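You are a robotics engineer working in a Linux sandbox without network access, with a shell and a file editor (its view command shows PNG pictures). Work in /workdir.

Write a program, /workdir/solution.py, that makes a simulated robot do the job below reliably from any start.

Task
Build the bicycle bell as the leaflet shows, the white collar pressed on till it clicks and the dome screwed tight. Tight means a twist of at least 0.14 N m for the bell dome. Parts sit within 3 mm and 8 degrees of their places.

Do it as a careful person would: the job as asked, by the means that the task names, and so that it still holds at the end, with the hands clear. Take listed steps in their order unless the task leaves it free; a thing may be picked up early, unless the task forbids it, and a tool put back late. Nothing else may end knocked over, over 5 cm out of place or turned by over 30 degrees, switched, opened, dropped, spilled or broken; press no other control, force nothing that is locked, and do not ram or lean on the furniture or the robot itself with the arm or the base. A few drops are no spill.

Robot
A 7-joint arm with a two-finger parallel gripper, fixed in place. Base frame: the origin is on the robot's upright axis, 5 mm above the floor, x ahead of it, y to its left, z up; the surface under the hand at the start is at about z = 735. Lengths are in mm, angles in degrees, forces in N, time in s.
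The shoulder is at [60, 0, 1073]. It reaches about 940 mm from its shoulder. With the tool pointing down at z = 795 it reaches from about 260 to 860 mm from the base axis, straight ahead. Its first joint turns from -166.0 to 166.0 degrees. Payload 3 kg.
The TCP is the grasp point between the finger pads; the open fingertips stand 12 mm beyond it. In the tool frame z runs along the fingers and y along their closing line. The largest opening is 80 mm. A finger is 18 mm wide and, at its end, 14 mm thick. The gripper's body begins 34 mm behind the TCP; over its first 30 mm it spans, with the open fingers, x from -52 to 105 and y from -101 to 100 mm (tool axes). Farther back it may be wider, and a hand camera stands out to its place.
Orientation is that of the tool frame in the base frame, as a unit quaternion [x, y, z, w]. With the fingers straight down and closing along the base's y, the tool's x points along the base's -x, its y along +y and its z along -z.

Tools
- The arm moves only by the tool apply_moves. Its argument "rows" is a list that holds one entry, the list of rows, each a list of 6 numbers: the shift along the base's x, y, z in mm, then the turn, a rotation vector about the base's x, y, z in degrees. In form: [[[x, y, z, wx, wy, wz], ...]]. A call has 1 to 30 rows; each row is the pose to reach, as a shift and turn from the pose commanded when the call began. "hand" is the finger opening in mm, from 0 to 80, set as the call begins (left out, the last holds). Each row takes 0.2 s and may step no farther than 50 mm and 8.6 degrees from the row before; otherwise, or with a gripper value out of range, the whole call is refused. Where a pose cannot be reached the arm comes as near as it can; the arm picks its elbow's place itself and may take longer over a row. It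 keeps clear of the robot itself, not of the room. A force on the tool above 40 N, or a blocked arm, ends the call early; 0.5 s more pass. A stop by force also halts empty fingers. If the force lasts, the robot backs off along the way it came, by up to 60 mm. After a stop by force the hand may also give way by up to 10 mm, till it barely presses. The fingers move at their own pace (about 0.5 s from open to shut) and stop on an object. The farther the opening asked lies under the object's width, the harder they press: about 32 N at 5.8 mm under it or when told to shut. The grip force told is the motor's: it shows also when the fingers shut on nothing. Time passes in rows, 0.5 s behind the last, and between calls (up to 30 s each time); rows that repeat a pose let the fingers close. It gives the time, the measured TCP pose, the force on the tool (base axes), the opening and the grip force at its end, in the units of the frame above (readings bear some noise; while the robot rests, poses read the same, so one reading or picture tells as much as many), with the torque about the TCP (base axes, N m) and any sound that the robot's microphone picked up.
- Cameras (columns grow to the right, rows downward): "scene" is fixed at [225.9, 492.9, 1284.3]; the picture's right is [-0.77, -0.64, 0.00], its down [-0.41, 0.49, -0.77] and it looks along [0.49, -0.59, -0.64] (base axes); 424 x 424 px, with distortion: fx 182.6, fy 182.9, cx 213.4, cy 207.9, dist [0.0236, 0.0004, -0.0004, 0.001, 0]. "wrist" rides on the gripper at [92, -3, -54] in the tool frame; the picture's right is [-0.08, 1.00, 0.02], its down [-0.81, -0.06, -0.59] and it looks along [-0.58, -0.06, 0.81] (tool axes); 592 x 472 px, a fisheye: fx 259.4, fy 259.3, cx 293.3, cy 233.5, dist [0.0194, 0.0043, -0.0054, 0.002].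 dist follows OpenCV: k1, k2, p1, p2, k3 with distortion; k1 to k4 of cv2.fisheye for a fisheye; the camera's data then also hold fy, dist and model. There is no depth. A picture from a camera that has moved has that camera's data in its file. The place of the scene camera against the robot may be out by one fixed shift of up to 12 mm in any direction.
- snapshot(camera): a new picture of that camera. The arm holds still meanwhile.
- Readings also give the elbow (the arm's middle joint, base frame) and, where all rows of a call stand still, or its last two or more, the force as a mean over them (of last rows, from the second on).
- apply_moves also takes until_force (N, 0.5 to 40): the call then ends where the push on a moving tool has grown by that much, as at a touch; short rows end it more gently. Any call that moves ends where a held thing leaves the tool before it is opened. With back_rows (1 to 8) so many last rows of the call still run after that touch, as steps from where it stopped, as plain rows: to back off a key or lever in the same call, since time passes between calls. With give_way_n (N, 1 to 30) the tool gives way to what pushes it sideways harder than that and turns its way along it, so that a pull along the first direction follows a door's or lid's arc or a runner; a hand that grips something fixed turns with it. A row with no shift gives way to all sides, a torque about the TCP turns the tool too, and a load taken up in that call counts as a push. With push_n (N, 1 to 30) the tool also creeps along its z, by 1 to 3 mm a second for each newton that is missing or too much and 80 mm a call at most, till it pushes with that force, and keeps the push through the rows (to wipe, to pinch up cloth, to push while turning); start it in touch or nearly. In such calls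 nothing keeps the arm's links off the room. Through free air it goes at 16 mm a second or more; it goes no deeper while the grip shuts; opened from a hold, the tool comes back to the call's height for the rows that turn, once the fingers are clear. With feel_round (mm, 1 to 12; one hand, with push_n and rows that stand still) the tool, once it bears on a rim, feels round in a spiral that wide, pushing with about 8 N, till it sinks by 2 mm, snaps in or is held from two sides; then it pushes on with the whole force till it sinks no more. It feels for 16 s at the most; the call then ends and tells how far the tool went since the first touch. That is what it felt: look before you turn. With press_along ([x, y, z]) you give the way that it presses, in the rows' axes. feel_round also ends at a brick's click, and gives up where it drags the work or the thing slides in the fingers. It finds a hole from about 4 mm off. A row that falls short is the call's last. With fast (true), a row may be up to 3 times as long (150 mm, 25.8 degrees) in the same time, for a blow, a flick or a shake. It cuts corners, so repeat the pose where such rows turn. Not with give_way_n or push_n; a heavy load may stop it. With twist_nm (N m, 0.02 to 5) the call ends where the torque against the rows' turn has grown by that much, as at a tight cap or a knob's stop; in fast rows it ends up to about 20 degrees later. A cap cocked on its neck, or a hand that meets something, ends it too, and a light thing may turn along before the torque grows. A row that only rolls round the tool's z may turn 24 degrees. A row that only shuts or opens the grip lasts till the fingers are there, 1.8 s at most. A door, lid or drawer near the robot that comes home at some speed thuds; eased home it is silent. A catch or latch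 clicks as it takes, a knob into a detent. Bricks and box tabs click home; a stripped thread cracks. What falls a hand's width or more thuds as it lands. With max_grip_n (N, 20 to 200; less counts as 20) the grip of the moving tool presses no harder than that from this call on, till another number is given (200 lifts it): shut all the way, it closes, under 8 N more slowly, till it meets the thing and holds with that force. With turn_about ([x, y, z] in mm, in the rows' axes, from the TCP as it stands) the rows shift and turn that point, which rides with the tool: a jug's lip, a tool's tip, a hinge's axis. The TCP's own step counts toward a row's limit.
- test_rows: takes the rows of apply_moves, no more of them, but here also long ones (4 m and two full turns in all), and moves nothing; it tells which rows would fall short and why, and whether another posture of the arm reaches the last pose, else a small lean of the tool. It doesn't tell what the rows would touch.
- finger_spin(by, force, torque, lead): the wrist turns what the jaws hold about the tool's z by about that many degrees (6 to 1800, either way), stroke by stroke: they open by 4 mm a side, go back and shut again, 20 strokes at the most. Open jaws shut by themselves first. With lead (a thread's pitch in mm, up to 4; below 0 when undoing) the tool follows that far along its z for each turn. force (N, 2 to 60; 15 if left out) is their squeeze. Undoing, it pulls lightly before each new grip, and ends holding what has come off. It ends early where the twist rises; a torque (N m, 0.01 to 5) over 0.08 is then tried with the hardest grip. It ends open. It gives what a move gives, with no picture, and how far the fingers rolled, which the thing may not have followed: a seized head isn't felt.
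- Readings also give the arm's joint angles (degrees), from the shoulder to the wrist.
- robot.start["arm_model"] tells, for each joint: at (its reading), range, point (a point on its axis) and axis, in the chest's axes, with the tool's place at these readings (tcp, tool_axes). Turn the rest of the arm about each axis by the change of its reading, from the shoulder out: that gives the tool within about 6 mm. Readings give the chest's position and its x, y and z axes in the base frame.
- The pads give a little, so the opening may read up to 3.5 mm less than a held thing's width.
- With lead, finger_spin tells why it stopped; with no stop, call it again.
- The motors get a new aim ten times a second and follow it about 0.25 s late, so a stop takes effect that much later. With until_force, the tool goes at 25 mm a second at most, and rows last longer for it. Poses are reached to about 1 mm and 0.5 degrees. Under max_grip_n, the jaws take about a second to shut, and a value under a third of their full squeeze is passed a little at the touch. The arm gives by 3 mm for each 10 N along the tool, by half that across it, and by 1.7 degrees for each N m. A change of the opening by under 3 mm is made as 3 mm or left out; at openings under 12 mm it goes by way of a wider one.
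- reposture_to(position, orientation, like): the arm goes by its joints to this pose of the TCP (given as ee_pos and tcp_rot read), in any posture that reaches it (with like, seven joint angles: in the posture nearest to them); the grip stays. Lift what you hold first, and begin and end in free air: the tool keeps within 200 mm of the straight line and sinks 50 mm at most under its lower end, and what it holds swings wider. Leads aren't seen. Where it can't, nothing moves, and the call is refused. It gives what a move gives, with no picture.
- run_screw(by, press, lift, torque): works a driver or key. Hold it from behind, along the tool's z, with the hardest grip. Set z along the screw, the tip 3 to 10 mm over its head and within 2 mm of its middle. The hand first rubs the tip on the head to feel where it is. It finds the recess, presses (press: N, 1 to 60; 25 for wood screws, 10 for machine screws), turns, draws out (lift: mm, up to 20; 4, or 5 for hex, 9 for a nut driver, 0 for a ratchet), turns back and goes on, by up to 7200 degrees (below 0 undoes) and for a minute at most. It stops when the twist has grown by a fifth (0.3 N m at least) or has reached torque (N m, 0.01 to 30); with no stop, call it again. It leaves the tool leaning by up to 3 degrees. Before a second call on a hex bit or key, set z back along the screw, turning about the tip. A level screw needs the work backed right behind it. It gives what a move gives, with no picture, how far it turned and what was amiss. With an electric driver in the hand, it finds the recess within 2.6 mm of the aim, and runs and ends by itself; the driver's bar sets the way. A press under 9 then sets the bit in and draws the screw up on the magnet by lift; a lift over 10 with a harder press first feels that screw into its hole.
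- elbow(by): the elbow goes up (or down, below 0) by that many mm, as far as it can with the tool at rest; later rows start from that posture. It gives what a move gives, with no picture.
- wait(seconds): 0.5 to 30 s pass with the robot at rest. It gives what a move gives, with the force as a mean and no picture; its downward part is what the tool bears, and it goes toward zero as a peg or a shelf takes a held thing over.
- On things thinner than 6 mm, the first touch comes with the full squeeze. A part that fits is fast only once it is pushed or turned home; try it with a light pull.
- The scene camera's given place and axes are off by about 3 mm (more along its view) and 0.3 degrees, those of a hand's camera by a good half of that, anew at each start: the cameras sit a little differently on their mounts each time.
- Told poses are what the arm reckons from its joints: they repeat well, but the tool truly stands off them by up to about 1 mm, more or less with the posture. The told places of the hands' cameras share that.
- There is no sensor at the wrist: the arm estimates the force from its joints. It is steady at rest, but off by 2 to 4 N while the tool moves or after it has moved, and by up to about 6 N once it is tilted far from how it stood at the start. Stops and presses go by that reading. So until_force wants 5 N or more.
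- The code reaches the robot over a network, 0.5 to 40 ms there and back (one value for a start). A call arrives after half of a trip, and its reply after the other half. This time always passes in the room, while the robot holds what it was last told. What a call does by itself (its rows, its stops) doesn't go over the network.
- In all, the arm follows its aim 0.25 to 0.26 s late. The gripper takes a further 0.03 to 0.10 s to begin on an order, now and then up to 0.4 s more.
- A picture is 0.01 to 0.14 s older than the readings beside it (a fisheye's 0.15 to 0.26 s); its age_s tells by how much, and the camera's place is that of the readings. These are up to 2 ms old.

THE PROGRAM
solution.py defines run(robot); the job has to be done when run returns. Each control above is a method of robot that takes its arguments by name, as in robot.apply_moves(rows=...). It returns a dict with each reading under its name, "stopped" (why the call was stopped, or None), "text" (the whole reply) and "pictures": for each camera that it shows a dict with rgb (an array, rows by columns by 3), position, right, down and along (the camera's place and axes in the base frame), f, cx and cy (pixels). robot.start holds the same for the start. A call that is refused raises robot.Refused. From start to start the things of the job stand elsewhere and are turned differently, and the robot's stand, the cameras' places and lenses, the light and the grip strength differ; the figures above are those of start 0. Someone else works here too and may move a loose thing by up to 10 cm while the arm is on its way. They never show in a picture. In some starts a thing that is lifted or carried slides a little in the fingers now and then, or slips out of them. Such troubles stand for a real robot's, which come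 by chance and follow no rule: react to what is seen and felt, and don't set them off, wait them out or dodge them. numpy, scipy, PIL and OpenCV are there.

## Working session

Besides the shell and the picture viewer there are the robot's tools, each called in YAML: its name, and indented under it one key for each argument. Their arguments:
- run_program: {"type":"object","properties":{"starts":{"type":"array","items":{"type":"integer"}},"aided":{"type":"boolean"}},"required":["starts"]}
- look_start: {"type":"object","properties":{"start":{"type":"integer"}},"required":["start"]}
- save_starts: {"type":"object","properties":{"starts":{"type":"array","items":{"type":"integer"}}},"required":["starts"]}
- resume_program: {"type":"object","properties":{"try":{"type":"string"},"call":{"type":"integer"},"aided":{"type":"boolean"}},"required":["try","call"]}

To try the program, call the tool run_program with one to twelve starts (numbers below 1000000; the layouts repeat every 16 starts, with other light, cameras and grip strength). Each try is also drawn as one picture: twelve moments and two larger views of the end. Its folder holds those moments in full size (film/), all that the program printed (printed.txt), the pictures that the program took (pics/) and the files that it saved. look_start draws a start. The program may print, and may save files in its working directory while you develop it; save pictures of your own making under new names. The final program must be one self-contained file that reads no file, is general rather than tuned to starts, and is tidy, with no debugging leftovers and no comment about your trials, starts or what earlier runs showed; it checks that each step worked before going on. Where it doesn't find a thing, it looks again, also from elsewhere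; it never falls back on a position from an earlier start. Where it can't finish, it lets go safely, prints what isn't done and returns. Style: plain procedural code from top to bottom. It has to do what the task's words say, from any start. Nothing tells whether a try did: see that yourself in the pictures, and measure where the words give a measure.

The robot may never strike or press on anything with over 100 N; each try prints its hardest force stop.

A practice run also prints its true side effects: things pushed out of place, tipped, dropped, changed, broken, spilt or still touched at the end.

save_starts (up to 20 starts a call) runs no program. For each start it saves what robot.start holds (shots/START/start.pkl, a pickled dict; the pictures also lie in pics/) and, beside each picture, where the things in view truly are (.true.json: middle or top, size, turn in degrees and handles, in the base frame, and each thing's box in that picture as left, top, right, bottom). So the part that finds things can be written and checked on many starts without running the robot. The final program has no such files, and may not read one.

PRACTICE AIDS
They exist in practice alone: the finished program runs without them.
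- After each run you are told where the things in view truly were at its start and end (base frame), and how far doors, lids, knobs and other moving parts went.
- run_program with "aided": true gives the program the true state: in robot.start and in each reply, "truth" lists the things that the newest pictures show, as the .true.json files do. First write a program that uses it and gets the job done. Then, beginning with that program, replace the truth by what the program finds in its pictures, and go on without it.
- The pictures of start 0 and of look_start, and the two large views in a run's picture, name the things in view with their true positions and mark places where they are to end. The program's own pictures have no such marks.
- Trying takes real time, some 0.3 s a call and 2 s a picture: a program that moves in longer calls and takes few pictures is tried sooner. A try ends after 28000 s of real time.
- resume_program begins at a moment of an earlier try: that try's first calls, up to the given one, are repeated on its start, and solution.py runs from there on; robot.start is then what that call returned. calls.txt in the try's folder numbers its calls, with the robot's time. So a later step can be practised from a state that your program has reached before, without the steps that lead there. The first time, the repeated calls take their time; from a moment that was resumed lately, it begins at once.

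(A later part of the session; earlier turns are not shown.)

```bash
cd /workdir && cat build.sh && wc -l src/* dev.py && cat src/10_head.py src/20_models.py src/25_parts.py
```

```text
#!/bin/sh
cd /workdir
cat src/[0-8]*.py > solution.py
[ "$1" = final ] || cat dev.py >> solution.py
python3 -c "import solution"
   82 src/10_head.py
  117 src/20_models.py
   43 src/25_parts.py
  167 src/30_vision.py
  101 src/40_motion.py
  112 src/45_plan.py
  116 src/50_survey.py
   97 src/55_locate.py
  202 src/60_steps.py
   62 dev.py
 1099 total
"""Builds the bicycle bell: lever, gear, striker arm, two rings, collar, dome.

Things are found by fitting the edges of simple solid models to wrist pictures.
Poses are 4 x 4 matrices in the base frame; lengths are in mm, angles in degrees.
"""
import functools
import itertools
from types import SimpleNamespace

import cv2
import numpy as np
from scipy.optimize import least_squares
from scipy.spatial import ConvexHull
from scipy.spatial.transform import Rotation

UP = np.array([0.0, 0.0, 1.0])


class Mishap(Exception):
    """A step went wrong, and can be tried again."""


class GiveUp(Exception):
    """The job can't be carried on."""


# ---------------------------------------------------------------- poses

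def shift(x=0.0, y=0.0, z=0.0):
    pose = np.eye(4)
    pose[:3, 3] = x, y, z
    return pose


def turn(x=0.0, y=0.0, z=0.0):
    pose = np.eye(4)
    pose[:3, :3] = cv2.Rodrigues(np.radians([float(x), float(y), float(z)]))[0]
    return pose


def nudged(pose, by=(0, 0, 0), about=(0, 0, 0)):
    """The pose shifted along, and turned on the spot about, the base axes."""
    result = turn(*about) @ pose
    result[:3, 3] = pose[:3, 3] + by
    return result


def apply(pose, points):
    return np.asarray(points, float) @ pose[:3, :3].T + pose[:3, 3]


def inverse(pose):
    return np.linalg.inv(pose)


def bearing(vector):
    return np.degrees(np.arctan2(vector[1], vector[0]))


def wrap(angle, period=360.0):
    return (angle + period / 2) % period - period / 2


def tilt_of(pose):
    return np.degrees(np.arccos(np.clip(pose[2, 2], -1, 1)))


def difference(start, goal):
    """The shift and the rotation vector, in base axes, that lead from one pose to the other."""
    spin = Rotation.from_matrix(goal[:3, :3] @ start[:3, :3].T).as_rotvec(degrees=True)
    return np.r_[goal[:3, 3] - start[:3, 3], spin]


def hand_pose(point, heading, lean=0.0):
    """Fingers down at the point, the camera looking toward heading; lean swings the fingers that way."""
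    return shift(*point) @ turn(z=heading) @ turn(y=180 - lean)


def heading_of(tool):
    return bearing(tool[:, 1]) - 90


# ---------------------------------------------------------------- solid models

def polar(radius, angles):
    angles = np.radians(angles)
    return radius * np.stack([np.cos(angles), np.sin(angles)], -1)


def prism(outline, low, high):
    return np.array([(x, y, z) for x, y in outline for z in (low, high)], float)


def box(xs, ys, zs):
    return np.array(list(itertools.product(xs, ys, zs)), float)


def lathe(profile, at=(0, 0), sides=24):
    """A round body about an upright axis, from (radius, height) pairs."""
    angles = np.arange(sides) * 360 / sides
    return np.array([(x, y, z) for radius, z in profile
                     for x, y in polar(radius / np.cos(np.pi / sides), angles) + at])


def solid(pieces, circles=(), colour=None, spacing=1.0):
    """Samples the edges of a union of convex pieces.

    circles are the mouths of holes: (radius, height, +1 on top or -1 beneath).
    colour holds the ranges of lightness, redness and yellowness, as logarithms against the board's blue.
    """
    hulls = [ConvexHull(piece) for piece in pieces]
    planes = [np.unique(hull.equations.round(5), axis=0) for hull in hulls]
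    samples, flesh = [], []
    for index, hull in enumerate(hulls):
        rows = []
        for face, others in enumerate(hull.neighbors):
            for corner, other in enumerate(others):
                one, two = hull.equations[[face, other], :3]
                if other > face and one @ two < 0.9999:
                    a, b = hull.points[np.delete(hull.simplices[face], corner)]
                    length = np.linalg.norm(b - a)
                    count = max(1, round(length / spacing))
                    rows += [(a + (b - a) * (i + 0.5) / count, (b - a) / length, one, two) for i in range(count)]
        rows = np.array(rows)
        flesh.append(0.7 * rows[:, 0] + 0.3 * hull.points.mean(0))
        for other, side in itertools.product(planes[:index] + planes[index + 1:], (0.2, -0.2)):
            beside = rows[:, 0] + side * (rows[:, 2] - rows[:, 3])
            rows = rows[(beside @ other[:, :3].T + other[:, 3]).max(1) > 0]
        samples.append(rows)
    for radius, height, side in circles:
        samples.append(np.array([((radius * c, radius * s, height), (-s, c, 0), side * UP, np.zeros(3))
                                 for c, s in polar(1, np.arange(0, 360, 20))]))
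    flesh = np.vstack(flesh)
    return {"edges": np.vstack(samples), "planes": planes, "corners": np.vstack(pieces), "colour": colour,
            "flesh": flesh[::1 + len(flesh) // 50]}


def inside(model, points):
    return np.any([(points @ planes[:, :3].T + planes[:, 3]).max(1) < 0 for planes in model["planes"]], axis=0)


# The stand and the board have their origin on the board's top face, x along the bar, y toward the leaflet.
TABLE = 735.0           # roughly, in the base frame
BOARD_THICKNESS = 12.0
PLATE_TOP = 19.5
FLOOR = 62.4            # the dish's floor above the board
RIM = FLOOR + 4.0
PIN_TOP = FLOOR + 6.6
POST_TOP = FLOOR + 24.2
LEVER_PIN = (-13.0, -6.0)
GEAR_PIN = (0.0, 14.0)
ARM_PIN = 16.0
PITCH = 0.8
DOME_HOME = FLOOR + 4.8 # the rim of the tight dome

STAND = solid(
    [box((-59, 59), (-42, 42), (0, PLATE_TOP)),
     apply(shift(z=44) @ turn(y=90), lathe([(10.8, -58), (10.8, 58)])),
     lathe([(27.5, FLOOR - 2), (27.5, FLOOR)], sides=48),
     lathe([(2.5, FLOOR), (2.5, POST_TOP - 1.5), (1.3, POST_TOP)], sides=16)]
    + [lathe([(1.8, FLOOR), (1.8, PIN_TOP - 1.5), (0.8, PIN_TOP)], pin, 12) for pin in (LEVER_PIN, GEAR_PIN)]
    + [prism([*polar(26.0, [a, a + 8]), *polar(27.55, [a, a + 8])], FLOOR, RIM) for a in range(238, 566, 8)],
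    spacing=2.5)
BOARD = solid([box((-230, 230), (-120, 120), (-0.1, 0))], spacing=6.0)
PEGS = np.array([(-168, 50, 9.1), (-105, 50, 9.1), (100, 50, 10.1), (107.5, -55, 10.1), (163.3, -55, 10.1)])
BLOCK = np.array([-157.8, -55.3, 8.3])
HANDLE = [(-45, 0), (-45, 21), (-42, 29), (-34, 32), (34, 32), (42, 29), (45, 21), (45, 0)]
ROD = lathe([(1.2, -3), (3.2, -1), (3.2, 1), (1.2, 3)], sides=8)
KIT = solid([box((-230, 230), (-120, 120), (-BOARD_THICKNESS, 0)), box((-20, 20), (-17, 17), (-8.3, 0)) + BLOCK]
            + [lathe([(4.8, 0), (4.8, z)], (x, y), 12) for x, y, z in PEGS]
            + [np.vstack([ROD + (x, *a), ROD + (x, *b)]) for x in (-222.3, 222.3) for a, b in zip(HANDLE, HANDLE[1:])],
            spacing=4.0)
ROOM = solid([box((-500, 500), (-500, 400), (-80, -BOARD_THICKNESS)),
              np.array([(x, *yz) for x in (-260, 260) for yz in ((132, -12), (400, -12), (266, 260))])], spacing=20.0)

# A part has its origin at the lower end of its bore.
LEVER = solid([lathe([(4.5, 0), (4.5, 6)]), box((-29, 0), (-3.5, 3.5), (0, 2.4)),
               box((-31, -28.5), (-7, 7), (0, 12)), prism([(0, -2), (0, 2), *polar(19.5, [-6, 6, 18, 30])], 0, 2.4)],
              [(2.3, 6, 1), (2.3, 0, -1)], [(-2, -0.4), (0.15, 0.5), (0.2, 0.75)])
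GEAR = solid([lathe([(9.7, 3), (9.7, 6.2)], sides=48), lathe([(3.7, 0), (3.7, 3)])],
             [(2.1, 6.2, 1), (2.1, 0, -1)], [(-1.8, 1.2), (0.25, 0.85), (0.85, 4)])
ARM = solid([box((-21.5, 21.5), (-4.9, 4.9), (8, 10)), lathe([(6, 8), (6, 10)]), lathe([(4.7, 0), (4.7, 8)])]
            + [lathe([(1.6, 10), (1.6, 14.8), (0.7, 16)], (x, 0), 10) for x in (-ARM_PIN, ARM_PIN)],
            [(2.7, 10, 1), (2.7, 0, -1)], [(-1.8, 0.8), (0.6, 4), (0.2, 3)])
RING = solid([lathe([(6.5, 0), (6.5, 4)], sides=40)],
             [(2.3, 4, 1), (2.3, 0, -1)], [(-0.6, 1.5), (0.15, 0.45), (0.18, 0.6)])
COLLAR = solid([lathe([(6, 0), (6, 7)], sides=40)],
               [(2.6, 7, 1), (2.6, 0, -1)], [(-0.1, 1.5), (0.15, 0.42), (0.18, 0.5)])
DOME = solid([lathe([(29, 0), (29, 7.5), (28.3, 10), (26.8, 13.3), (24.8, 16), (21.5, 18.8), (16, 21), (8, 22.2)],
                    sides=72)], [], [(-1.5, 0.8), (-2, 0.05), (0.15, 1.2)], spacing=3.0)

# A finger's pad, in tool axes, with its face at y = 0. Its end is rounded.
TIP = 12.0
CORNER = 5.2
PAD_OUTLINE = [(side * x, z) for side in (-1, 1)
               for x, z in [(8.9, -5.6), *(polar(CORNER, [0, 30, 60, 90]) + (8.9 - CORNER, TIP - CORNER))]]
PAD = solid([np.array([(x, y, z) for x, z in PAD_OUTLINE for y in (0, 8.7)])])


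@functools.lru_cache
def hand_model(width, spread, margin):
    """The hand as it opens from width by spread, grown by the margin everywhere but at the fingertips."""
    out, room = spread / 2 + margin, 2 * margin
    pad = np.array([(x + margin * np.sign(x), y, z) for x, z in PAD_OUTLINE for y in (0, 14 + out)])
    shank = np.vstack([box((-9 - margin, 9 + margin), (8, 16 + out), [-5]),
                       box((-10.5 - margin, 10.5 + margin), (12, 27 + out), (-22, -34))])
    fingers = [(piece + (0, width / 2, 0)) * (1, side, 1) for piece in (pad, shank) for side in (-1, 1)]
    body = box((-52 - room, 32 + room), (-101 - room, 101 + room), (-120, room - 34))
    camera = box((70, 106 + room), (-25, 25), (-75, room - 34))
    return solid([*fingers, body, camera] if margin else fingers, spacing=10.0)


def list_parts():
    """The parts in the leaflet's order.

    seat: its place on the stand. entry: how far above the seat its bore meets the pin.
    period: the turn after which it looks the same (0 if round). rests: the ways it can lie.
    grips: (x and z of the gripped point, the hand's heading, width, how far the fingertips go below the point).
    heading: the hand's best heading over the stand. holder: the kit's peg for it, where it is looked for first.
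    """
    def part(name, model, seat, pin_top, period, heading, holder, rests, grips):
        return SimpleNamespace(name=name, model=model, seat=seat, entry=pin_top - seat[2, 3], period=period,
                               heading=heading, holder=holder, rests=[turn(), *rests], grips=grips,
                               pose=None, done=False)

    return [
        part("lever", LEVER, shift(*LEVER_PIN, FLOOR) @ turn(z=61), PIN_TOP, 360, 61, None,
             [turn(y=169), turn(x=90) @ turn(z=-5), turn(x=-90) @ turn(z=-3)],
             [(-4, 4.2, 0, 9, 2.2), (-5.7, 2, 90, 50.5, 4)]),
        part("gear", GEAR, shift(*GEAR_PIN, FLOOR), PIN_TOP, 0, 90, PEGS[1],
             [turn(x=180), turn(x=90)], [(0, 4.6, 0, 19.5, 2.8)]),
        part("striker arm", ARM, shift(z=FLOOR), POST_TOP, 180, 90, PEGS[0],
             [turn(x=81), turn(x=132)], [(0, 9, 90, 43, 4.5), (0, 9, 0, 12, 3)]),
        *[part(f"{side} ring", RING, shift(x, 0, FLOOR + 10), FLOOR + 16, 0, 180, peg,
               [turn(x=90)], [(0, 2, 0, 13, 4)])
          for side, x, peg in (("left", -ARM_PIN, PEGS[4]), ("right", ARM_PIN, PEGS[3]))],
        part("collar", COLLAR, shift(z=FLOOR + 10), POST_TOP, 0, 180, PEGS[2],
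             [turn(x=90)], [(0, 3.5, 0, 12, 2.9)]),
        part("dome", DOME, shift(z=FLOOR + 8), FLOOR + 12, 0, 105, None,
             [turn(x=180)], [(0, 5, 0, 58, 3.8)])]
```

```bash
cd /workdir && cat src/30_vision.py src/40_motion.py
```

```text
# ---------------------------------------------------------------- pictures

def make_view(picture):
    """A wrist picture with its told camera pose and a map of its edges' directions."""
    told = np.eye(4)
    told[:3] = np.transpose([picture[key] for key in ("right", "down", "along", "position")])
    rgb = np.asarray(picture["rgb"], np.float32)
    tone = cv2.GaussianBlur(16 * np.sqrt(rgb + 8), (0, 0), 0.7)
    gx, gy = (cv2.Sobel(tone, cv2.CV_32F, dx, 1 - dx) / 8 for dx in (1, 0))
    xx, xy, yy = (gx * gx).sum(2), (gx * gy).sum(2), (gy * gy).sum(2)
    grain = np.dstack([xx - yy, 2 * xy]) / (xx + yy + 25)[..., None]
    return {"told": told, "pose": told, "rgb": rgb, "tone": tone, "grain": grain,
            "focal": np.array([picture["f"], picture["fy"]]), "centre": np.array([picture["cx"], picture["cy"]]),
            "dist": np.r_[np.asarray(picture["dist"])[::-1], 1.0]}


def project(view, points):
    local = (points - view["pose"][:3, 3]) @ view["pose"][:3, :3]
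    radius = np.hypot(local[..., 0], local[..., 1]) + 1e-9
    angle = np.arctan2(radius, local[..., 2])
    scale = angle * np.polyval(view["dist"], angle * angle) / radius
    return local[..., :2] * scale[..., None] * view["focal"] + view["centre"]


def framed(view, pixels):
    within = ((pixels > 3) & (pixels < np.array(view["rgb"].shape[1::-1]) - 4)).all(-1)
    return within & (np.linalg.norm(pixels - view["centre"], axis=-1) < 285)


def sample(image, pixels, how=cv2.INTER_LINEAR):
    return cv2.remap(image, pixels.astype(np.float32), None, how)


def hidden(points, eye, model, pose):
    """Which of the points the model hides from the eye."""
    points, eye = apply(inverse(pose), points), apply(inverse(pose), eye)
    result = np.zeros(len(points), bool)
    for planes in model["planes"]:
        height = points @ planes[:, :3].T + planes[:, 3] + 0.1
        slope = (eye - points) @ planes[:, :3].T + 1e-12
        cut = -height / slope
        result |= np.where(slope < 0, cut, 0).max(1, initial=0) < np.where(slope > 0, cut, 1).min(1, initial=1)
    return result


def seen_edges(view, model, pose, screens=()):
    """The model's edge samples that show in the view, past the (model, pose) screens."""
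    eye = view["pose"][:3, 3]
    edges = model["edges"]
    facing = np.einsum("nkc,nc->nk", edges[:, 2:], apply(inverse(pose), eye) - edges[:, 0]) > 0
    sharp = (edges[:, 2] * edges[:, 3]).sum(1) < 0.65
    edges = edges[(facing[:, 0] != facing[:, 1]) | (facing.all(1) & sharp)]
    for screen in [(model, pose), *screens]:
        edges = edges[~hidden(apply(pose, edges[:, 0]), eye, *screen)]
    return edges[framed(view, project(view, apply(pose, edges[:, 0])))]


def trace(view, edges, pose):
    """Where edge samples lie in the picture, and their normals there."""
    pixels = project(view, apply(pose, edges[:, 0]))
    along = project(view, apply(pose, edges[:, 0] + 0.1 * edges[:, 1])) - pixels
    along /= np.linalg.norm(along, axis=1, keepdims=True) + 1e-9
    return pixels, along[:, ::-1] * [1, -1]


def likeness(view, points, model):
    """How much the picture has the model's colour at the points, from 0 to 1."""
    pixels = project(view, points)
    red, green, blue = np.moveaxis(np.log((sample(view["rgb"], pixels) + 8) / (view["blue"] + 8)), -1, 0)
    tint = np.stack([(red + green + blue) / 3, red - green, (red + green) / 2 - blue], -1)
    low, high = np.transpose(model["colour"])
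    return np.clip(1 + np.minimum(tint - low, high - tint) / (0.3, 0.12, 0.15), 0, 1).prod(-1) * framed(view, pixels)


def match(view, model, pose, shifts=np.zeros((1, 3)), screens=(), detail=150):
    """For each shift of the pose, how well the model's edges and colour fit: 1 at best, 0 by chance."""
    edges = seen_edges(view, model, pose, screens)
    flesh = apply(pose, model["flesh"])
    for screen in screens:
        flesh = flesh[~hidden(flesh, view["pose"][:3, 3], *screen)]
    if len(edges) < 12 or not len(flesh):
        return np.zeros(len(shifts))
    edges, flesh = edges[::1 + len(edges) // detail], flesh[::1 + 3 * len(flesh) // detail]
    nx, ny = trace(view, edges, pose)[1].T
    scores = []
    for some in np.array_split(shifts[:, None], 1 + len(shifts) // 2000):
        grain = sample(view["grain"], project(view, apply(pose, edges[:, 0]) + some))
        scores.append((grain[..., 0] * (nx * nx - ny * ny) + grain[..., 1] * 2 * nx * ny).mean(1))
        if model["colour"]:
            scores[-1] *= np.minimum(1.6 * likeness(view, flesh + some, model).mean(1), 1)
    return np.concatenate(scores)


def grid(reach, step, heights=(0,)):
    steps = np.arange(-round(reach / step), round(reach / step) + 1) * step
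    return box(steps, steps, heights)


def search(views, model, poses, shifts, screens=(), detail=150):
    """The best of the poses at the best of the shifts, as (score, pose)."""
    scores = np.array([sum(match(view, model, pose, shifts, screens, detail) for view in views) for pose in poses])
    which, where = np.unravel_index(scores.argmax(), scores.shape)
    return scores.max() / len(views), nudged(poses[which], shifts[where])


def snap_edges(view, model, pose, reach, screens=()):
    """Pairs the model's edge samples with the picture's edges within reach pixels."""
    edges = seen_edges(view, model, pose, screens)
    if not len(edges):
        return edges[:, 0], np.zeros((0, 2)), np.zeros((0, 2))
    pixels, normals = trace(view, edges, pose)
    steps = np.arange(-reach - 1, reach + 1.01, 0.25)
    profile = sample(view["tone"], pixels[:, None] + steps[:, None] * normals[:, None], cv2.INTER_CUBIC)
    slope = np.linalg.norm(profile[:, 6:] - profile[:, :-6], axis=2)
    before, here, after, steps = slope[:, :-2], slope[:, 1:-1], slope[:, 2:], steps[4:-4]
    merit = (here >= before) * (here > after) * here / (here + 12) * np.exp(-(steps / reach) ** 2)
    offsets = steps + 0.125 * (before - after) / np.minimum(before - 2 * here + after, -1e-6)
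    best = np.arange(len(edges)), merit.argmax(1)
    found = pixels + np.clip(offsets[best], -reach, reach)[:, None] * normals
    return edges[:, 0], found, normals * merit[best][:, None]


def misfit(view, pose, pairs):
    points, found, normals = pairs
    return ((project(view, apply(pose, points)) - found) * normals).sum(1)


def refine(views, model, pose, freedom, screens=(), reaches=(3, 2, 1.5)):
    """Fits the pose to the pictures; freedom is how far it may be off in x, y, z and about them."""
    freedom, change = np.array(freedom, float), np.zeros(6)

    def posed(change):
        return nudged(pose, *np.split(change * freedom, 2))

    for reach in reaches:
        pairs = [snap_edges(view, model, posed(change), reach, screens) for view in views]
        change = least_squares(
            lambda c: np.concatenate([0.5 * c] + [misfit(v, posed(c), p) for v, p in zip(views, pairs)]),
            change, loss="soft_l1", f_scale=0.3, max_nfev=12).x
    score = np.mean([match(view, model, posed(change), screens=screens) for view in views])
    return score, posed(change)


def blueness(rgb):
    return np.clip(((rgb[..., 2] - rgb[..., 0]) / (rgb[..., 2] + rgb[..., 0] + 20) - 0.03) / 0.08, 0, 1)


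def find_board(view, height):
    """The blue board's pose in a wide view, as (score, pose)."""
    cell = 6.0
    steps = np.arange(-110, 111) * cell
    ground = box(steps, steps, [0]).reshape(len(steps), -1, 3) + [*view["pose"][:2, 3], height]
    blue = blueness(sample(view["rgb"], project(view, ground)))
    best = (-1, None)
    for yaw in range(0, 180, 3):
        x, y = np.abs(apply(turn(z=-yaw), grid(300, cell))[:, :2].T.reshape(2, 101, 101))
        inner, outer = (x < 230) & (y < 120), (x < 260) & (y < 150)
        scores = cv2.filter2D(blue, -1, inner / inner.sum() - (outer & ~inner) / (outer & ~inner).sum(),
                              borderType=cv2.BORDER_CONSTANT)
        if scores.max() > best[0]:
            middle = ground.reshape(-1, 3)[scores.argmax()]
            facing = bearing(middle) - 90
            best = scores.max(), shift(*middle) @ turn(z=facing + wrap(yaw - facing, 180))
    score, pose = refine([view], BOARD, best[1], (30, 30, 30, 0, 0, 5), reaches=(10, 7, 4, 2))
    return min(score, best[0]), pose


# ---------------------------------------------------------------- moving

SHOULDER = np.array([60.0, 0.0, 1073.0])
EYE = (88, 0, -52)                      # the wrist camera, roughly, in tool axes
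SPREAD = 9                              # how much wider than a part the fingers open
LEANS = (0, 7, -7, 14, -14, 22, -22, -32, -41)


def note(job, reading):
    """Keeps the reading; raises Mishap if a held part is gone or the move was stopped."""
    job.reading = reading
    job.tool = shift(*reading["ee_pos"])
    job.tool[:3, :3] = Rotation.from_quat(reading["tcp_rot"]).as_matrix()
    stopped = reading["stopped"] or ""
    if job.hold is not None and ("left the tool" in stopped or reading["grip_width"] < 0.85 * job.width - 3):
        job.hold = None
        raise Mishap("it left the fingers")
    if stopped:
        raise Mishap(stopped)
    return reading


def step(job, change, hold=0, pace=5.3, **options):
    """Shifts and turns the tool with a gentle start and end; hold rows of rest follow."""
    change = np.asarray(change, float)
    length, angle = np.linalg.norm(change[:3]), np.linalg.norm(change[3:])
    count = int(np.ceil(max(1, length / 30, angle / pace, np.sqrt(length / 3))))
    if count + hold > 30:
        step(job, change / 2, **options)
        return step(job, change / 2, hold, **options)
    shares = np.r_[(1 - np.cos(np.linspace(0, np.pi, count + 1)[1:])) / 2, np.ones(hold)]
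    return note(job, job.robot.apply_moves(rows=[np.outer(shares, change).tolist()], **options))


def lift(job, height, hold=0):
    return step(job, [0, 0, height, 0, 0, 0], hold)


def set_fingers(job, opening):
    return step(job, np.zeros(6), hold=2 if opening else 6, hand=opening, max_grip_n=30)["grip_width"]


def wrist_turn(tool):
    """The heading against the arm's plane, counted within the last joint's travel."""
    return wrap(heading_of(tool) - bearing(tool[:, 3]) - 45) + 45


def move(job, goal, hold=0, **options):
    swing = wrist_turn(goal) - wrist_turn(job.tool)
    if abs(swing) > 130:
        step(job, [0, 0, 0, 0, 0, swing - np.sign(swing) * 110], **options)
    return step(job, difference(job.tool, goal), hold, **options)


def aloft(job, tool):
    """The pose raised to where the hand and what it holds pass over everything on the board."""
    return nudged(tool, max(job.board[2, 3] + POST_TOP + 18 + TIP - tool[2, 3], 0) * UP)


def travel(job, goal, **options):
    """Goes up, across and down to the goal; the options apply to the way across."""
    if aloft(job, job.tool)[2, 3] > job.tool[2, 3] + 2:
        move(job, aloft(job, job.tool))
    move(job, aloft(job, goal), **options)
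    if aloft(job, goal)[2, 3] > goal[2, 3] + 2:
        move(job, goal)


def align(job, goal, slack=0.7):
    """Moves, then works off what the joints' stickiness left over; slack is allowed in height."""
    move(job, goal, hold=4)
    for attempt in range(8):
        rest = difference(job.tool, goal)
        if np.hypot(*rest[:2]) < 0.3 + 0.04 * attempt and abs(rest[2]) < slack:
            break
        step(job, 0.8 * rest, hold=3)


def lower(job, level):
    """Sinks to the level in small steps, or till something holds the tool up; returns the height left."""
    aim, free = job.tool[2, 3], job.reading["force"][2]
    while job.tool[2, 3] > level + 0.5:
        sink = min(1.1, job.tool[2, 3] - level)
        push = lift(job, -sink, hold=1)["force"][2] - free
        aim -= sink
        lag = job.tool[2, 3] - aim
        if lag > 3.2 or lag > 1.8 and push > 5:
            left = job.tool[2, 3] - level
            lift(job, lag - 0.5, hold=1)
            return left
    return 0.0


def look(job):
    """A wrist view, taken once the arm has come to rest."""
    note(job, job.robot.wait(seconds=1.0))
    view = make_view(job.robot.snapshot(camera="wrist")["pictures"]["wrist"])
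    view.update(pose=view["told"] @ job.mount, blue=job.blue)
    return view
```

```bash
cd /workdir && cat src/45_plan.py src/50_survey.py src/55_locate.py
```

```text
# ---------------------------------------------------------------- choosing where the hand goes

def obstacles(job, but=None):
    parts = [(part.model, part.pose) for part in job.parts if part.pose is not None and part is not but]
    return [(STAND, job.stand), (KIT, job.board), (ROOM, job.board), *parts]


def collides(model, pose, others):
    for other, place in others:
        relative = inverse(pose) @ place
        if (inside(model, apply(relative, other["edges"][:, 0])).any()
                or inside(other, apply(inverse(relative), model["corners"])).any()):
            return True
    return False


def reachable(tool):
    flange = apply(tool, (0, 0, -207)) - SHOULDER
    across = flange - flange @ tool[:3, 2] * tool[:3, 2]
    return np.linalg.norm(flange - 88 * across / np.linalg.norm(across)) < 711 and -110 < wrist_turn(tool) < 200


def viewpoints(job, point, others):
    """Up to two places of the hand that give close, unhindered views of the point from different sides."""
    places = []
    for height, side, ahead in itertools.product((50, 75, 100, 130), (30, -30, 90, -90, 0, 60, -60, 120, 150), (35, 0)):
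        tool = shift(*point) @ turn(z=bearing(point) + side) @ hand_pose((ahead, 0, height), 0)
        eye = apply(tool, EYE)
        if (all(abs(wrist_turn(tool) - wrist_turn(place)) > 45 for place in places) and reachable(tool)
                and not collides(hand_model(60, 0, 4), tool, others)
                and not any(hidden(point + grid(5, 5, [6]), eye, *other).mean() > 0.3 for other in others[:2])):
            places.append(tool)
        if len(places) == 2:
            break
    return places


def lean_of(tool):
    """The lean about the closing line: above 0 with the camera's side low."""
    return np.degrees(np.arctan2(-tool[2, 0], -tool[2, 2]))


def plan_pick(job, part):
    """The best grip that the hand can reach and has room for, as (tool pose, width)."""
    floor = apply(part.pose, part.model["corners"])[:, 2].min()
    target = wrist_turn(job.stand @ hand_pose((0, 0, 0), part.heading))
    choices = []
    for rank, (x, z, heading, width, depth) in enumerate(part.grips):
        point = apply(part.pose, (x, 0, z))
        tips = sorted({point[2] - depth, max(point[2] - depth, floor + 0.8)})
        for spin, lean in itertools.product(range(0, 360, 180 if part.period else 10), LEANS):
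            closing = (part.pose @ turn(z=heading + spin))[:3, 1]
            if abs(closing[2]) > 0.3:
                continue
            corner = (8.9 - CORNER) * np.clip(lean / 30, -1, 1)
            for (shallow, tip), margin in itertools.product(enumerate(tips), (3, 1)):
                tool = (shift(*point[:2], tip + CORNER) @ turn(z=bearing(closing) - 90)
                        @ turn(x=np.degrees(closing[2])) @ turn(y=180 - lean) @ shift(-corner, 0, CORNER - TIP))
                slant = lean_of(inverse(part.pose) @ tool)
                cost = (3 * abs(slant - np.clip(slant, min(LEANS), max(LEANS))) + abs(lean) + 100 * abs(closing[2])
                        + 0.03 * abs(wrist_turn(tool) - target) + 20 * rank + 5 * shallow - 3 * margin)
                choices.append((cost, tool, width, margin))
    others = obstacles(job, part)
    for _, tool, width, margin in sorted(choices, key=lambda choice: choice[0]):
        if reachable(tool) and not any(collides(hand_model(width, SPREAD, margin), nudged(tool, height * UP), others)
                                       for height in (-0.5, 12, 25, 45)):
            return tool, width
    raise GiveUp(f"the {part.name} lies where the hand can't take it")


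def way_out(job, part, tool, width):
    """The least sideways shift after which the held part can be lifted straight up."""
    others = obstacles(job, part)
    for length, direction in [(0, 0), *itertools.product((12, 24, 36), range(0, 360, 30))]:
        aside = job.board[:3, :2] @ polar(length, direction)
        path = [aside * share + 3 * UP for share in (0.3, 0.7, 1)] + [aside + up * UP for up in (10, 20, 30, 40)]
        roomy = part.pose @ np.diag([1.08, 1.08, 1, 1])
        if not any(collides(part.model, nudged(roomy if by[2] > 3 else part.pose, by), others)
                   or length and collides(hand_model(width, 0, 1), nudged(tool, by), others) for by in path):
            return aside
    return np.zeros(3)


def plan_place(job, part):
    """The tool pose that seats the held part and how far above it the fingers must let go; None if there is none."""
    tools = [part.seat @ turn(z=spin) @ inverse(job.hold) for spin in range(0, 360, part.period or 5)]
    others = obstacles(job, part)
    for tool in sorted(tools, key=lambda tool: abs(wrap(heading_of(tool) - part.heading))):
        tool = job.stand @ tool
        if reachable(tool) and tilt_of(tool) > 150:
            for short in np.arange(0, part.entry - 2.2, 0.5):
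                if not collides(hand_model(job.width, 5, 0.5), nudged(tool, short * UP), others):
                    return tool, short
    return None


def plan_set_down(job, part):
    """A tool pose that puts the held part on a free spot of the board, as nearly upright as the hand allows."""
    others = obstacles(job, part)
    wanted = np.clip(lean_of(inverse(job.hold)), min(LEANS), max(LEANS))
    for lean, x, heading in itertools.product(np.linspace(wanted, 0, 8), (-70, 45, -30), (90, 180, 0, 135, 45, 270)):
        tool = job.board @ hand_pose((x, -88, 50), heading, lean)
        fingers = apply(tool, hand_model(job.width, 0, 0)["corners"])
        lowest = np.vstack([apply(tool @ job.hold, part.model["corners"]), fingers])[:, 2].min()
        tool = nudged(tool, (job.board[2, 3] + 0.8 - lowest) * UP)
        if reachable(tool) and not any(collides(model, nudged(pose, height * UP), others) for height in (0, 20, 40)
                                       for model, pose in ((hand_model(job.width, SPREAD, 1), tool),
                                                           (part.model, tool @ job.hold))):
            return tool
    raise GiveUp(f"there is no room to put the {part.name} down")


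# ---------------------------------------------------------------- finding the work

def look_at_board(job, across=0, heading=90):
    travel(job, job.board @ shift(x=across) @ turn(z=heading) @ hand_pose((-40, 0, 210), 0), hand=80)
    return look(job)


def look_at_stand(job, heading=90):
    travel(job, job.stand @ turn(z=heading) @ hand_pose((20, 0, POST_TOP + 40), 0), hand=60)
    return look(job)


def find_stand(job, view):
    """Finds the stand in a wide view: near its last pose, or else anywhere on the board."""
    for yaws, shifts in (((-3, 0, 3), grid(15, 1.2, (-8, 0, 8))), (range(-42, 43, 6), grid(120, 2))):
        rough = search([view], STAND, [job.stand @ turn(z=yaw) for yaw in yaws], shifts)[1]
        score, pose = refine([view], STAND, rough, (3, 3, 6, 0, 0, 3))
        if score > 0.3:
            return pose
    raise GiveUp("the stand with the bell's base wasn't found")


def survey(job):
    """Finds the board, looking round if need be, the stand on it and, roughly, the parts."""
    for around in (None, 0, 40, -40, 80, -80, 120, -120):
        if around is not None:
            move(job, hand_pose([*polar(500, around / 2), TABLE + 340], around / 2), hand=80)
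            move(job, hand_pose([*polar(500, around), TABLE + 340], around))
        score, job.board = find_board(look(job), TABLE + BOARD_THICKNESS)
        if score > 0.3:
            view = look_at_board(job)
            score, job.board = find_board(view, job.board[2, 3])
        if score > 0.4:
            break
    else:
        raise GiveUp("the board with the parts wasn't found")
    job.stand = job.board @ shift(y=10)
    job.stand = find_stand(job, view)
    views = calibrate(job)
    view["pose"] = view["told"] @ job.mount
    job.board[2, 3] = job.stand[2, 3]
    job.board = search([view], KIT, [job.board], grid(10, 1))[1]
    job.board = refine([view, *views], KIT, job.board, (2, 2, 0, 0, 0, 1), [(STAND, job.stand)])[1]
    bare = apply(job.board, box(range(-120, 120, 8), range(-110, -50, 8), [0]))
    job.blue = view["blue"] = np.median(sample(view["rgb"], project(view, bare[None]))[0], axis=0)
    for part in job.parts:
        if part.holder is None:
            part.pose = next(iter(sightings(job, view, part)), None)
        else:
            part.pose = job.board @ shift(*part.holder)


def calibrate(job):
    """Views the stand and the fingers from several sides; solves for the stand's pose and the camera's true seat."""
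    views, sights = [], []
    for heading in (90, 10, 160, 230):
        view = look_at_stand(job, heading)
        views.append(view)
        rough = search([view], STAND, [job.stand], grid(10, 0.7, (-6, -3, 0, 3, 6)))[1]
        pose = refine([view], STAND, rough, (2, 2, 3, 0, 0, 2))[1]
        job.stand[2, 3] = pose[2, 3]
        sights.append((view, STAND, None, pose))
        for side in (0, 180):
            pad = job.tool @ turn(z=side) @ shift(y=job.reading["grip_width"] / 2)
            rough = search([view], PAD, [pad], grid(8, 0.5))[1]
            sights.append((view, PAD, pad, refine([view], PAD, rough, (2, 2, 2, 0, 0, 0))[1]))

    def settle(change):
        job.mount = shift(*change[:3]) @ turn(*change[3:6])
        for view in views:
            view["pose"] = view["told"] @ job.mount
        job.stand = nudged(pose, change[6:9], change[9] * UP)
        return [job.stand if fixed is None else fixed for _, _, fixed, _ in sights]

    def residuals(change):
        return np.concatenate([0.3 * change[:3], 3 * change[3:6]] + [
            misfit(sight[0], placed, pair) for sight, placed, pair in zip(sights, settle(change), pairs)])

    change, places = np.zeros(10), [sight[3] for sight in sights]
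    for reach in (2, 2, 1.5):
        pairs = [snap_edges(view, model, placed, reach) for (view, model, *_), placed in zip(sights, places)]
        change = least_squares(residuals, change, loss="soft_l1", f_scale=0.3).x
        places = settle(change)
    if np.mean([match(view, STAND, job.stand) for view in views]) < 0.3:
        raise GiveUp("the views of the stand don't agree")
    return views


def track_stand(job, view, screens):
    """Follows the stand, which is loose; False if it isn't near where it was."""
    screens = [*screens, *[(part.model, part.pose) for part in job.parts if part.done]]
    rough = search([view], STAND, [job.stand @ turn(z=yaw) for yaw in (-3, 0, 3)], grid(5, 0.7), screens)[1]
    score, pose = refine([view], STAND, rough, (1, 1, 0, 0, 0, 2), screens, reaches=(2, 1.5))
    if score > 0.27:
        move_stand(job, pose)
    return score > 0.27


def move_stand(job, pose):
    for part in job.parts:
        if part.done:
            part.pose = pose @ inverse(job.stand) @ part.pose
    job.stand = pose


def view_of_stand(job, screens=()):
    """A close view of the stand, which is looked for anew if it has been moved."""
    for heading in (90, 130, 50):
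        view = look_at_stand(job, heading)
        if track_stand(job, view, [(model, job.stand @ seat) for model, seat in screens]):
            return view
        pose = find_stand(job, look_at_board(job))
        move_stand(job, nudged(pose, (job.stand[2, 3] - pose[2, 3]) * UP))
    raise GiveUp("the stand can't be made out")


def lying(part, rest, yaw, spot):
    """The part's pose with its middle over the spot, resting at the spot's height."""
    pose = turn(z=yaw) @ rest
    corners = apply(pose, part.model["corners"])
    return nudged(pose, spot - [*(corners.min(0) + corners.max(0))[:2] / 2, corners[:, 2].min()])


def supports(job, eye, point):
    """Where the line of sight through the point passes over faces that a part can lie on, the highest first."""
    faces = [(job.stand @ shift(z=FLOOR), (24, 24), 5), (job.stand @ shift(z=PLATE_TOP), (59, 42), 6),
             (job.board @ shift(*BLOCK), (20, 17), 18), (job.board, (230, 120), 25),
             (job.board @ shift(z=-BOARD_THICKNESS), (900, 900), 0)]
    for face, half, doubt in faces:
        spot = eye + (point - eye) * (eye[2] - face[2, 3] - 5) / (eye[2] - point[2]) - 5 * UP
        beyond = (np.abs(apply(inverse(face), spot)[:2]) - half).max()
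        if beyond < doubt:
            yield spot
        if beyond < -doubt:
            return


def identify(job, views, part, point, reach):
    """The part's best fitting pose within reach of the line of sight through the point, as (score, pose)."""
    eye = views[0]["pose"][:3, 3]
    shifts = grid(reach, 1.6 * np.linalg.norm(point - eye) / views[0]["focal"][0])
    cases = [(spot, rest, shifts, -0.05 * (rest is not part.rests[0]))
             for spot in supports(job, eye, point) for rest in part.rests]
    if part.name not in ("lever", "dome"):
        cases += [(peg, part.rests[0], grid(1.5, 0.75), 0.12) for peg in apply(job.board, PEGS)
                  if np.linalg.norm(peg - point) < reach + 12]
    fits = [(0.0, shift(*point))]
    for spot, rest, shifts, bonus in cases:
        period = part.period if abs(rest[2, 2]) > 0.999 else 360
        poses = [lying(part, rest, yaw, spot) for yaw in range(0, period or 1, 8 if part.period else 20)]
        rough = search(views, part.model, poses, shifts, detail=40)[1]
        score, pose = refine(views, part.model, rough, (2, 2, 0, 0, 0, 8 * bool(period)))
        flesh = apply(pose, part.model["flesh"])
        if all(inside(model, apply(inverse(place), flesh)).mean() < 0.15 for model, place in obstacles(job, part)):
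            fits.append((score + bonus * (score > 0.3), pose))
    return max(fits, key=lambda fit: fit[0])


def sightings(job, view, part):
    """The poses at which the part may show in a wide view, the likeliest first."""
    cell = 1.5
    xs, ys = np.arange(-390, 390, cell), np.arange(-280, 150, cell)
    ground = apply(job.board, box(xs, ys, [12]).reshape(len(xs), -1, 3))
    share = likeness(view, ground, part.model)
    size = np.ptp(part.model["corners"], axis=0)
    blur = min(size[:2]) / 4 / cell
    blobs = cv2.GaussianBlur(share, (0, 0), blur) - cv2.GaussianBlur(share, (0, 0), 3 * blur)
    peaks = (blobs == cv2.dilate(blobs, np.ones((13, 13)))) & (blobs > max(0.05, 0.4 * blobs.max()))
    points = ground[peaks][np.argsort(-blobs[peaks])]
    eye = view["pose"][:3, 3]
    for other in obstacles(job, part)[3:]:
        points = points[~hidden(points + 0.2 * (points - eye), eye, *other)]
    fits = [identify(job, [view], part, point, 2 + size.max() / 3) for point in points[:14 if size.max() < 15 else 4]]
    fits.sort(key=lambda fit: np.linalg.norm(fit[1][:3, 3] - job.board[:3, 3]) / 1500 - fit[0])
    return [pose for score, pose in fits if score > 0.3]


def middle(part, pose):
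    return apply(pose, part.model["flesh"]).mean(0)


def guesses(job, part):
    """Rough poses of the part: where it was last seen, then what looks from ever other places turn up."""
    if part.pose is not None:
        yield part.pose
    for across, heading in ((0, 90), (130, 150), (-130, 30), (150, 90), (-150, 90)):
        yield from sightings(job, look_at_board(job, across, heading), part)[:3]


def locate(job, part):
    """Finds the part and measures its pose from two sides; returns the views."""
    for guess in guesses(job, part):
        views = []
        for place in viewpoints(job, middle(part, guess), obstacles(job)):
            travel(job, place, hand=60)
            views.append(look(job))
        part.pose = None
        if not views:
            continue
        score, pose = identify(job, views, part, middle(part, guess), 5 + np.ptp(part.model["corners"][:, 0]) / 6)
        free = refine(views, part.model, pose, (3, 3, 3, 15, 15, 8 * bool(part.period)), reaches=(5, 4, 3, 2))
        if free[0] > score + 0.1:
            score, pose = free
        for model, similar in ((RING, COLLAR), (COLLAR, RING)):
            rival = SimpleNamespace(**{**vars(part), "model": similar})
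            if part.model is model and identify(job, views, rival, middle(part, pose), 4)[0] > score + 0.02:
                score = 0
        if score > 0.42:
            part.pose = pose
            return views
    raise GiveUp(f"the {part.name} wasn't found")
```

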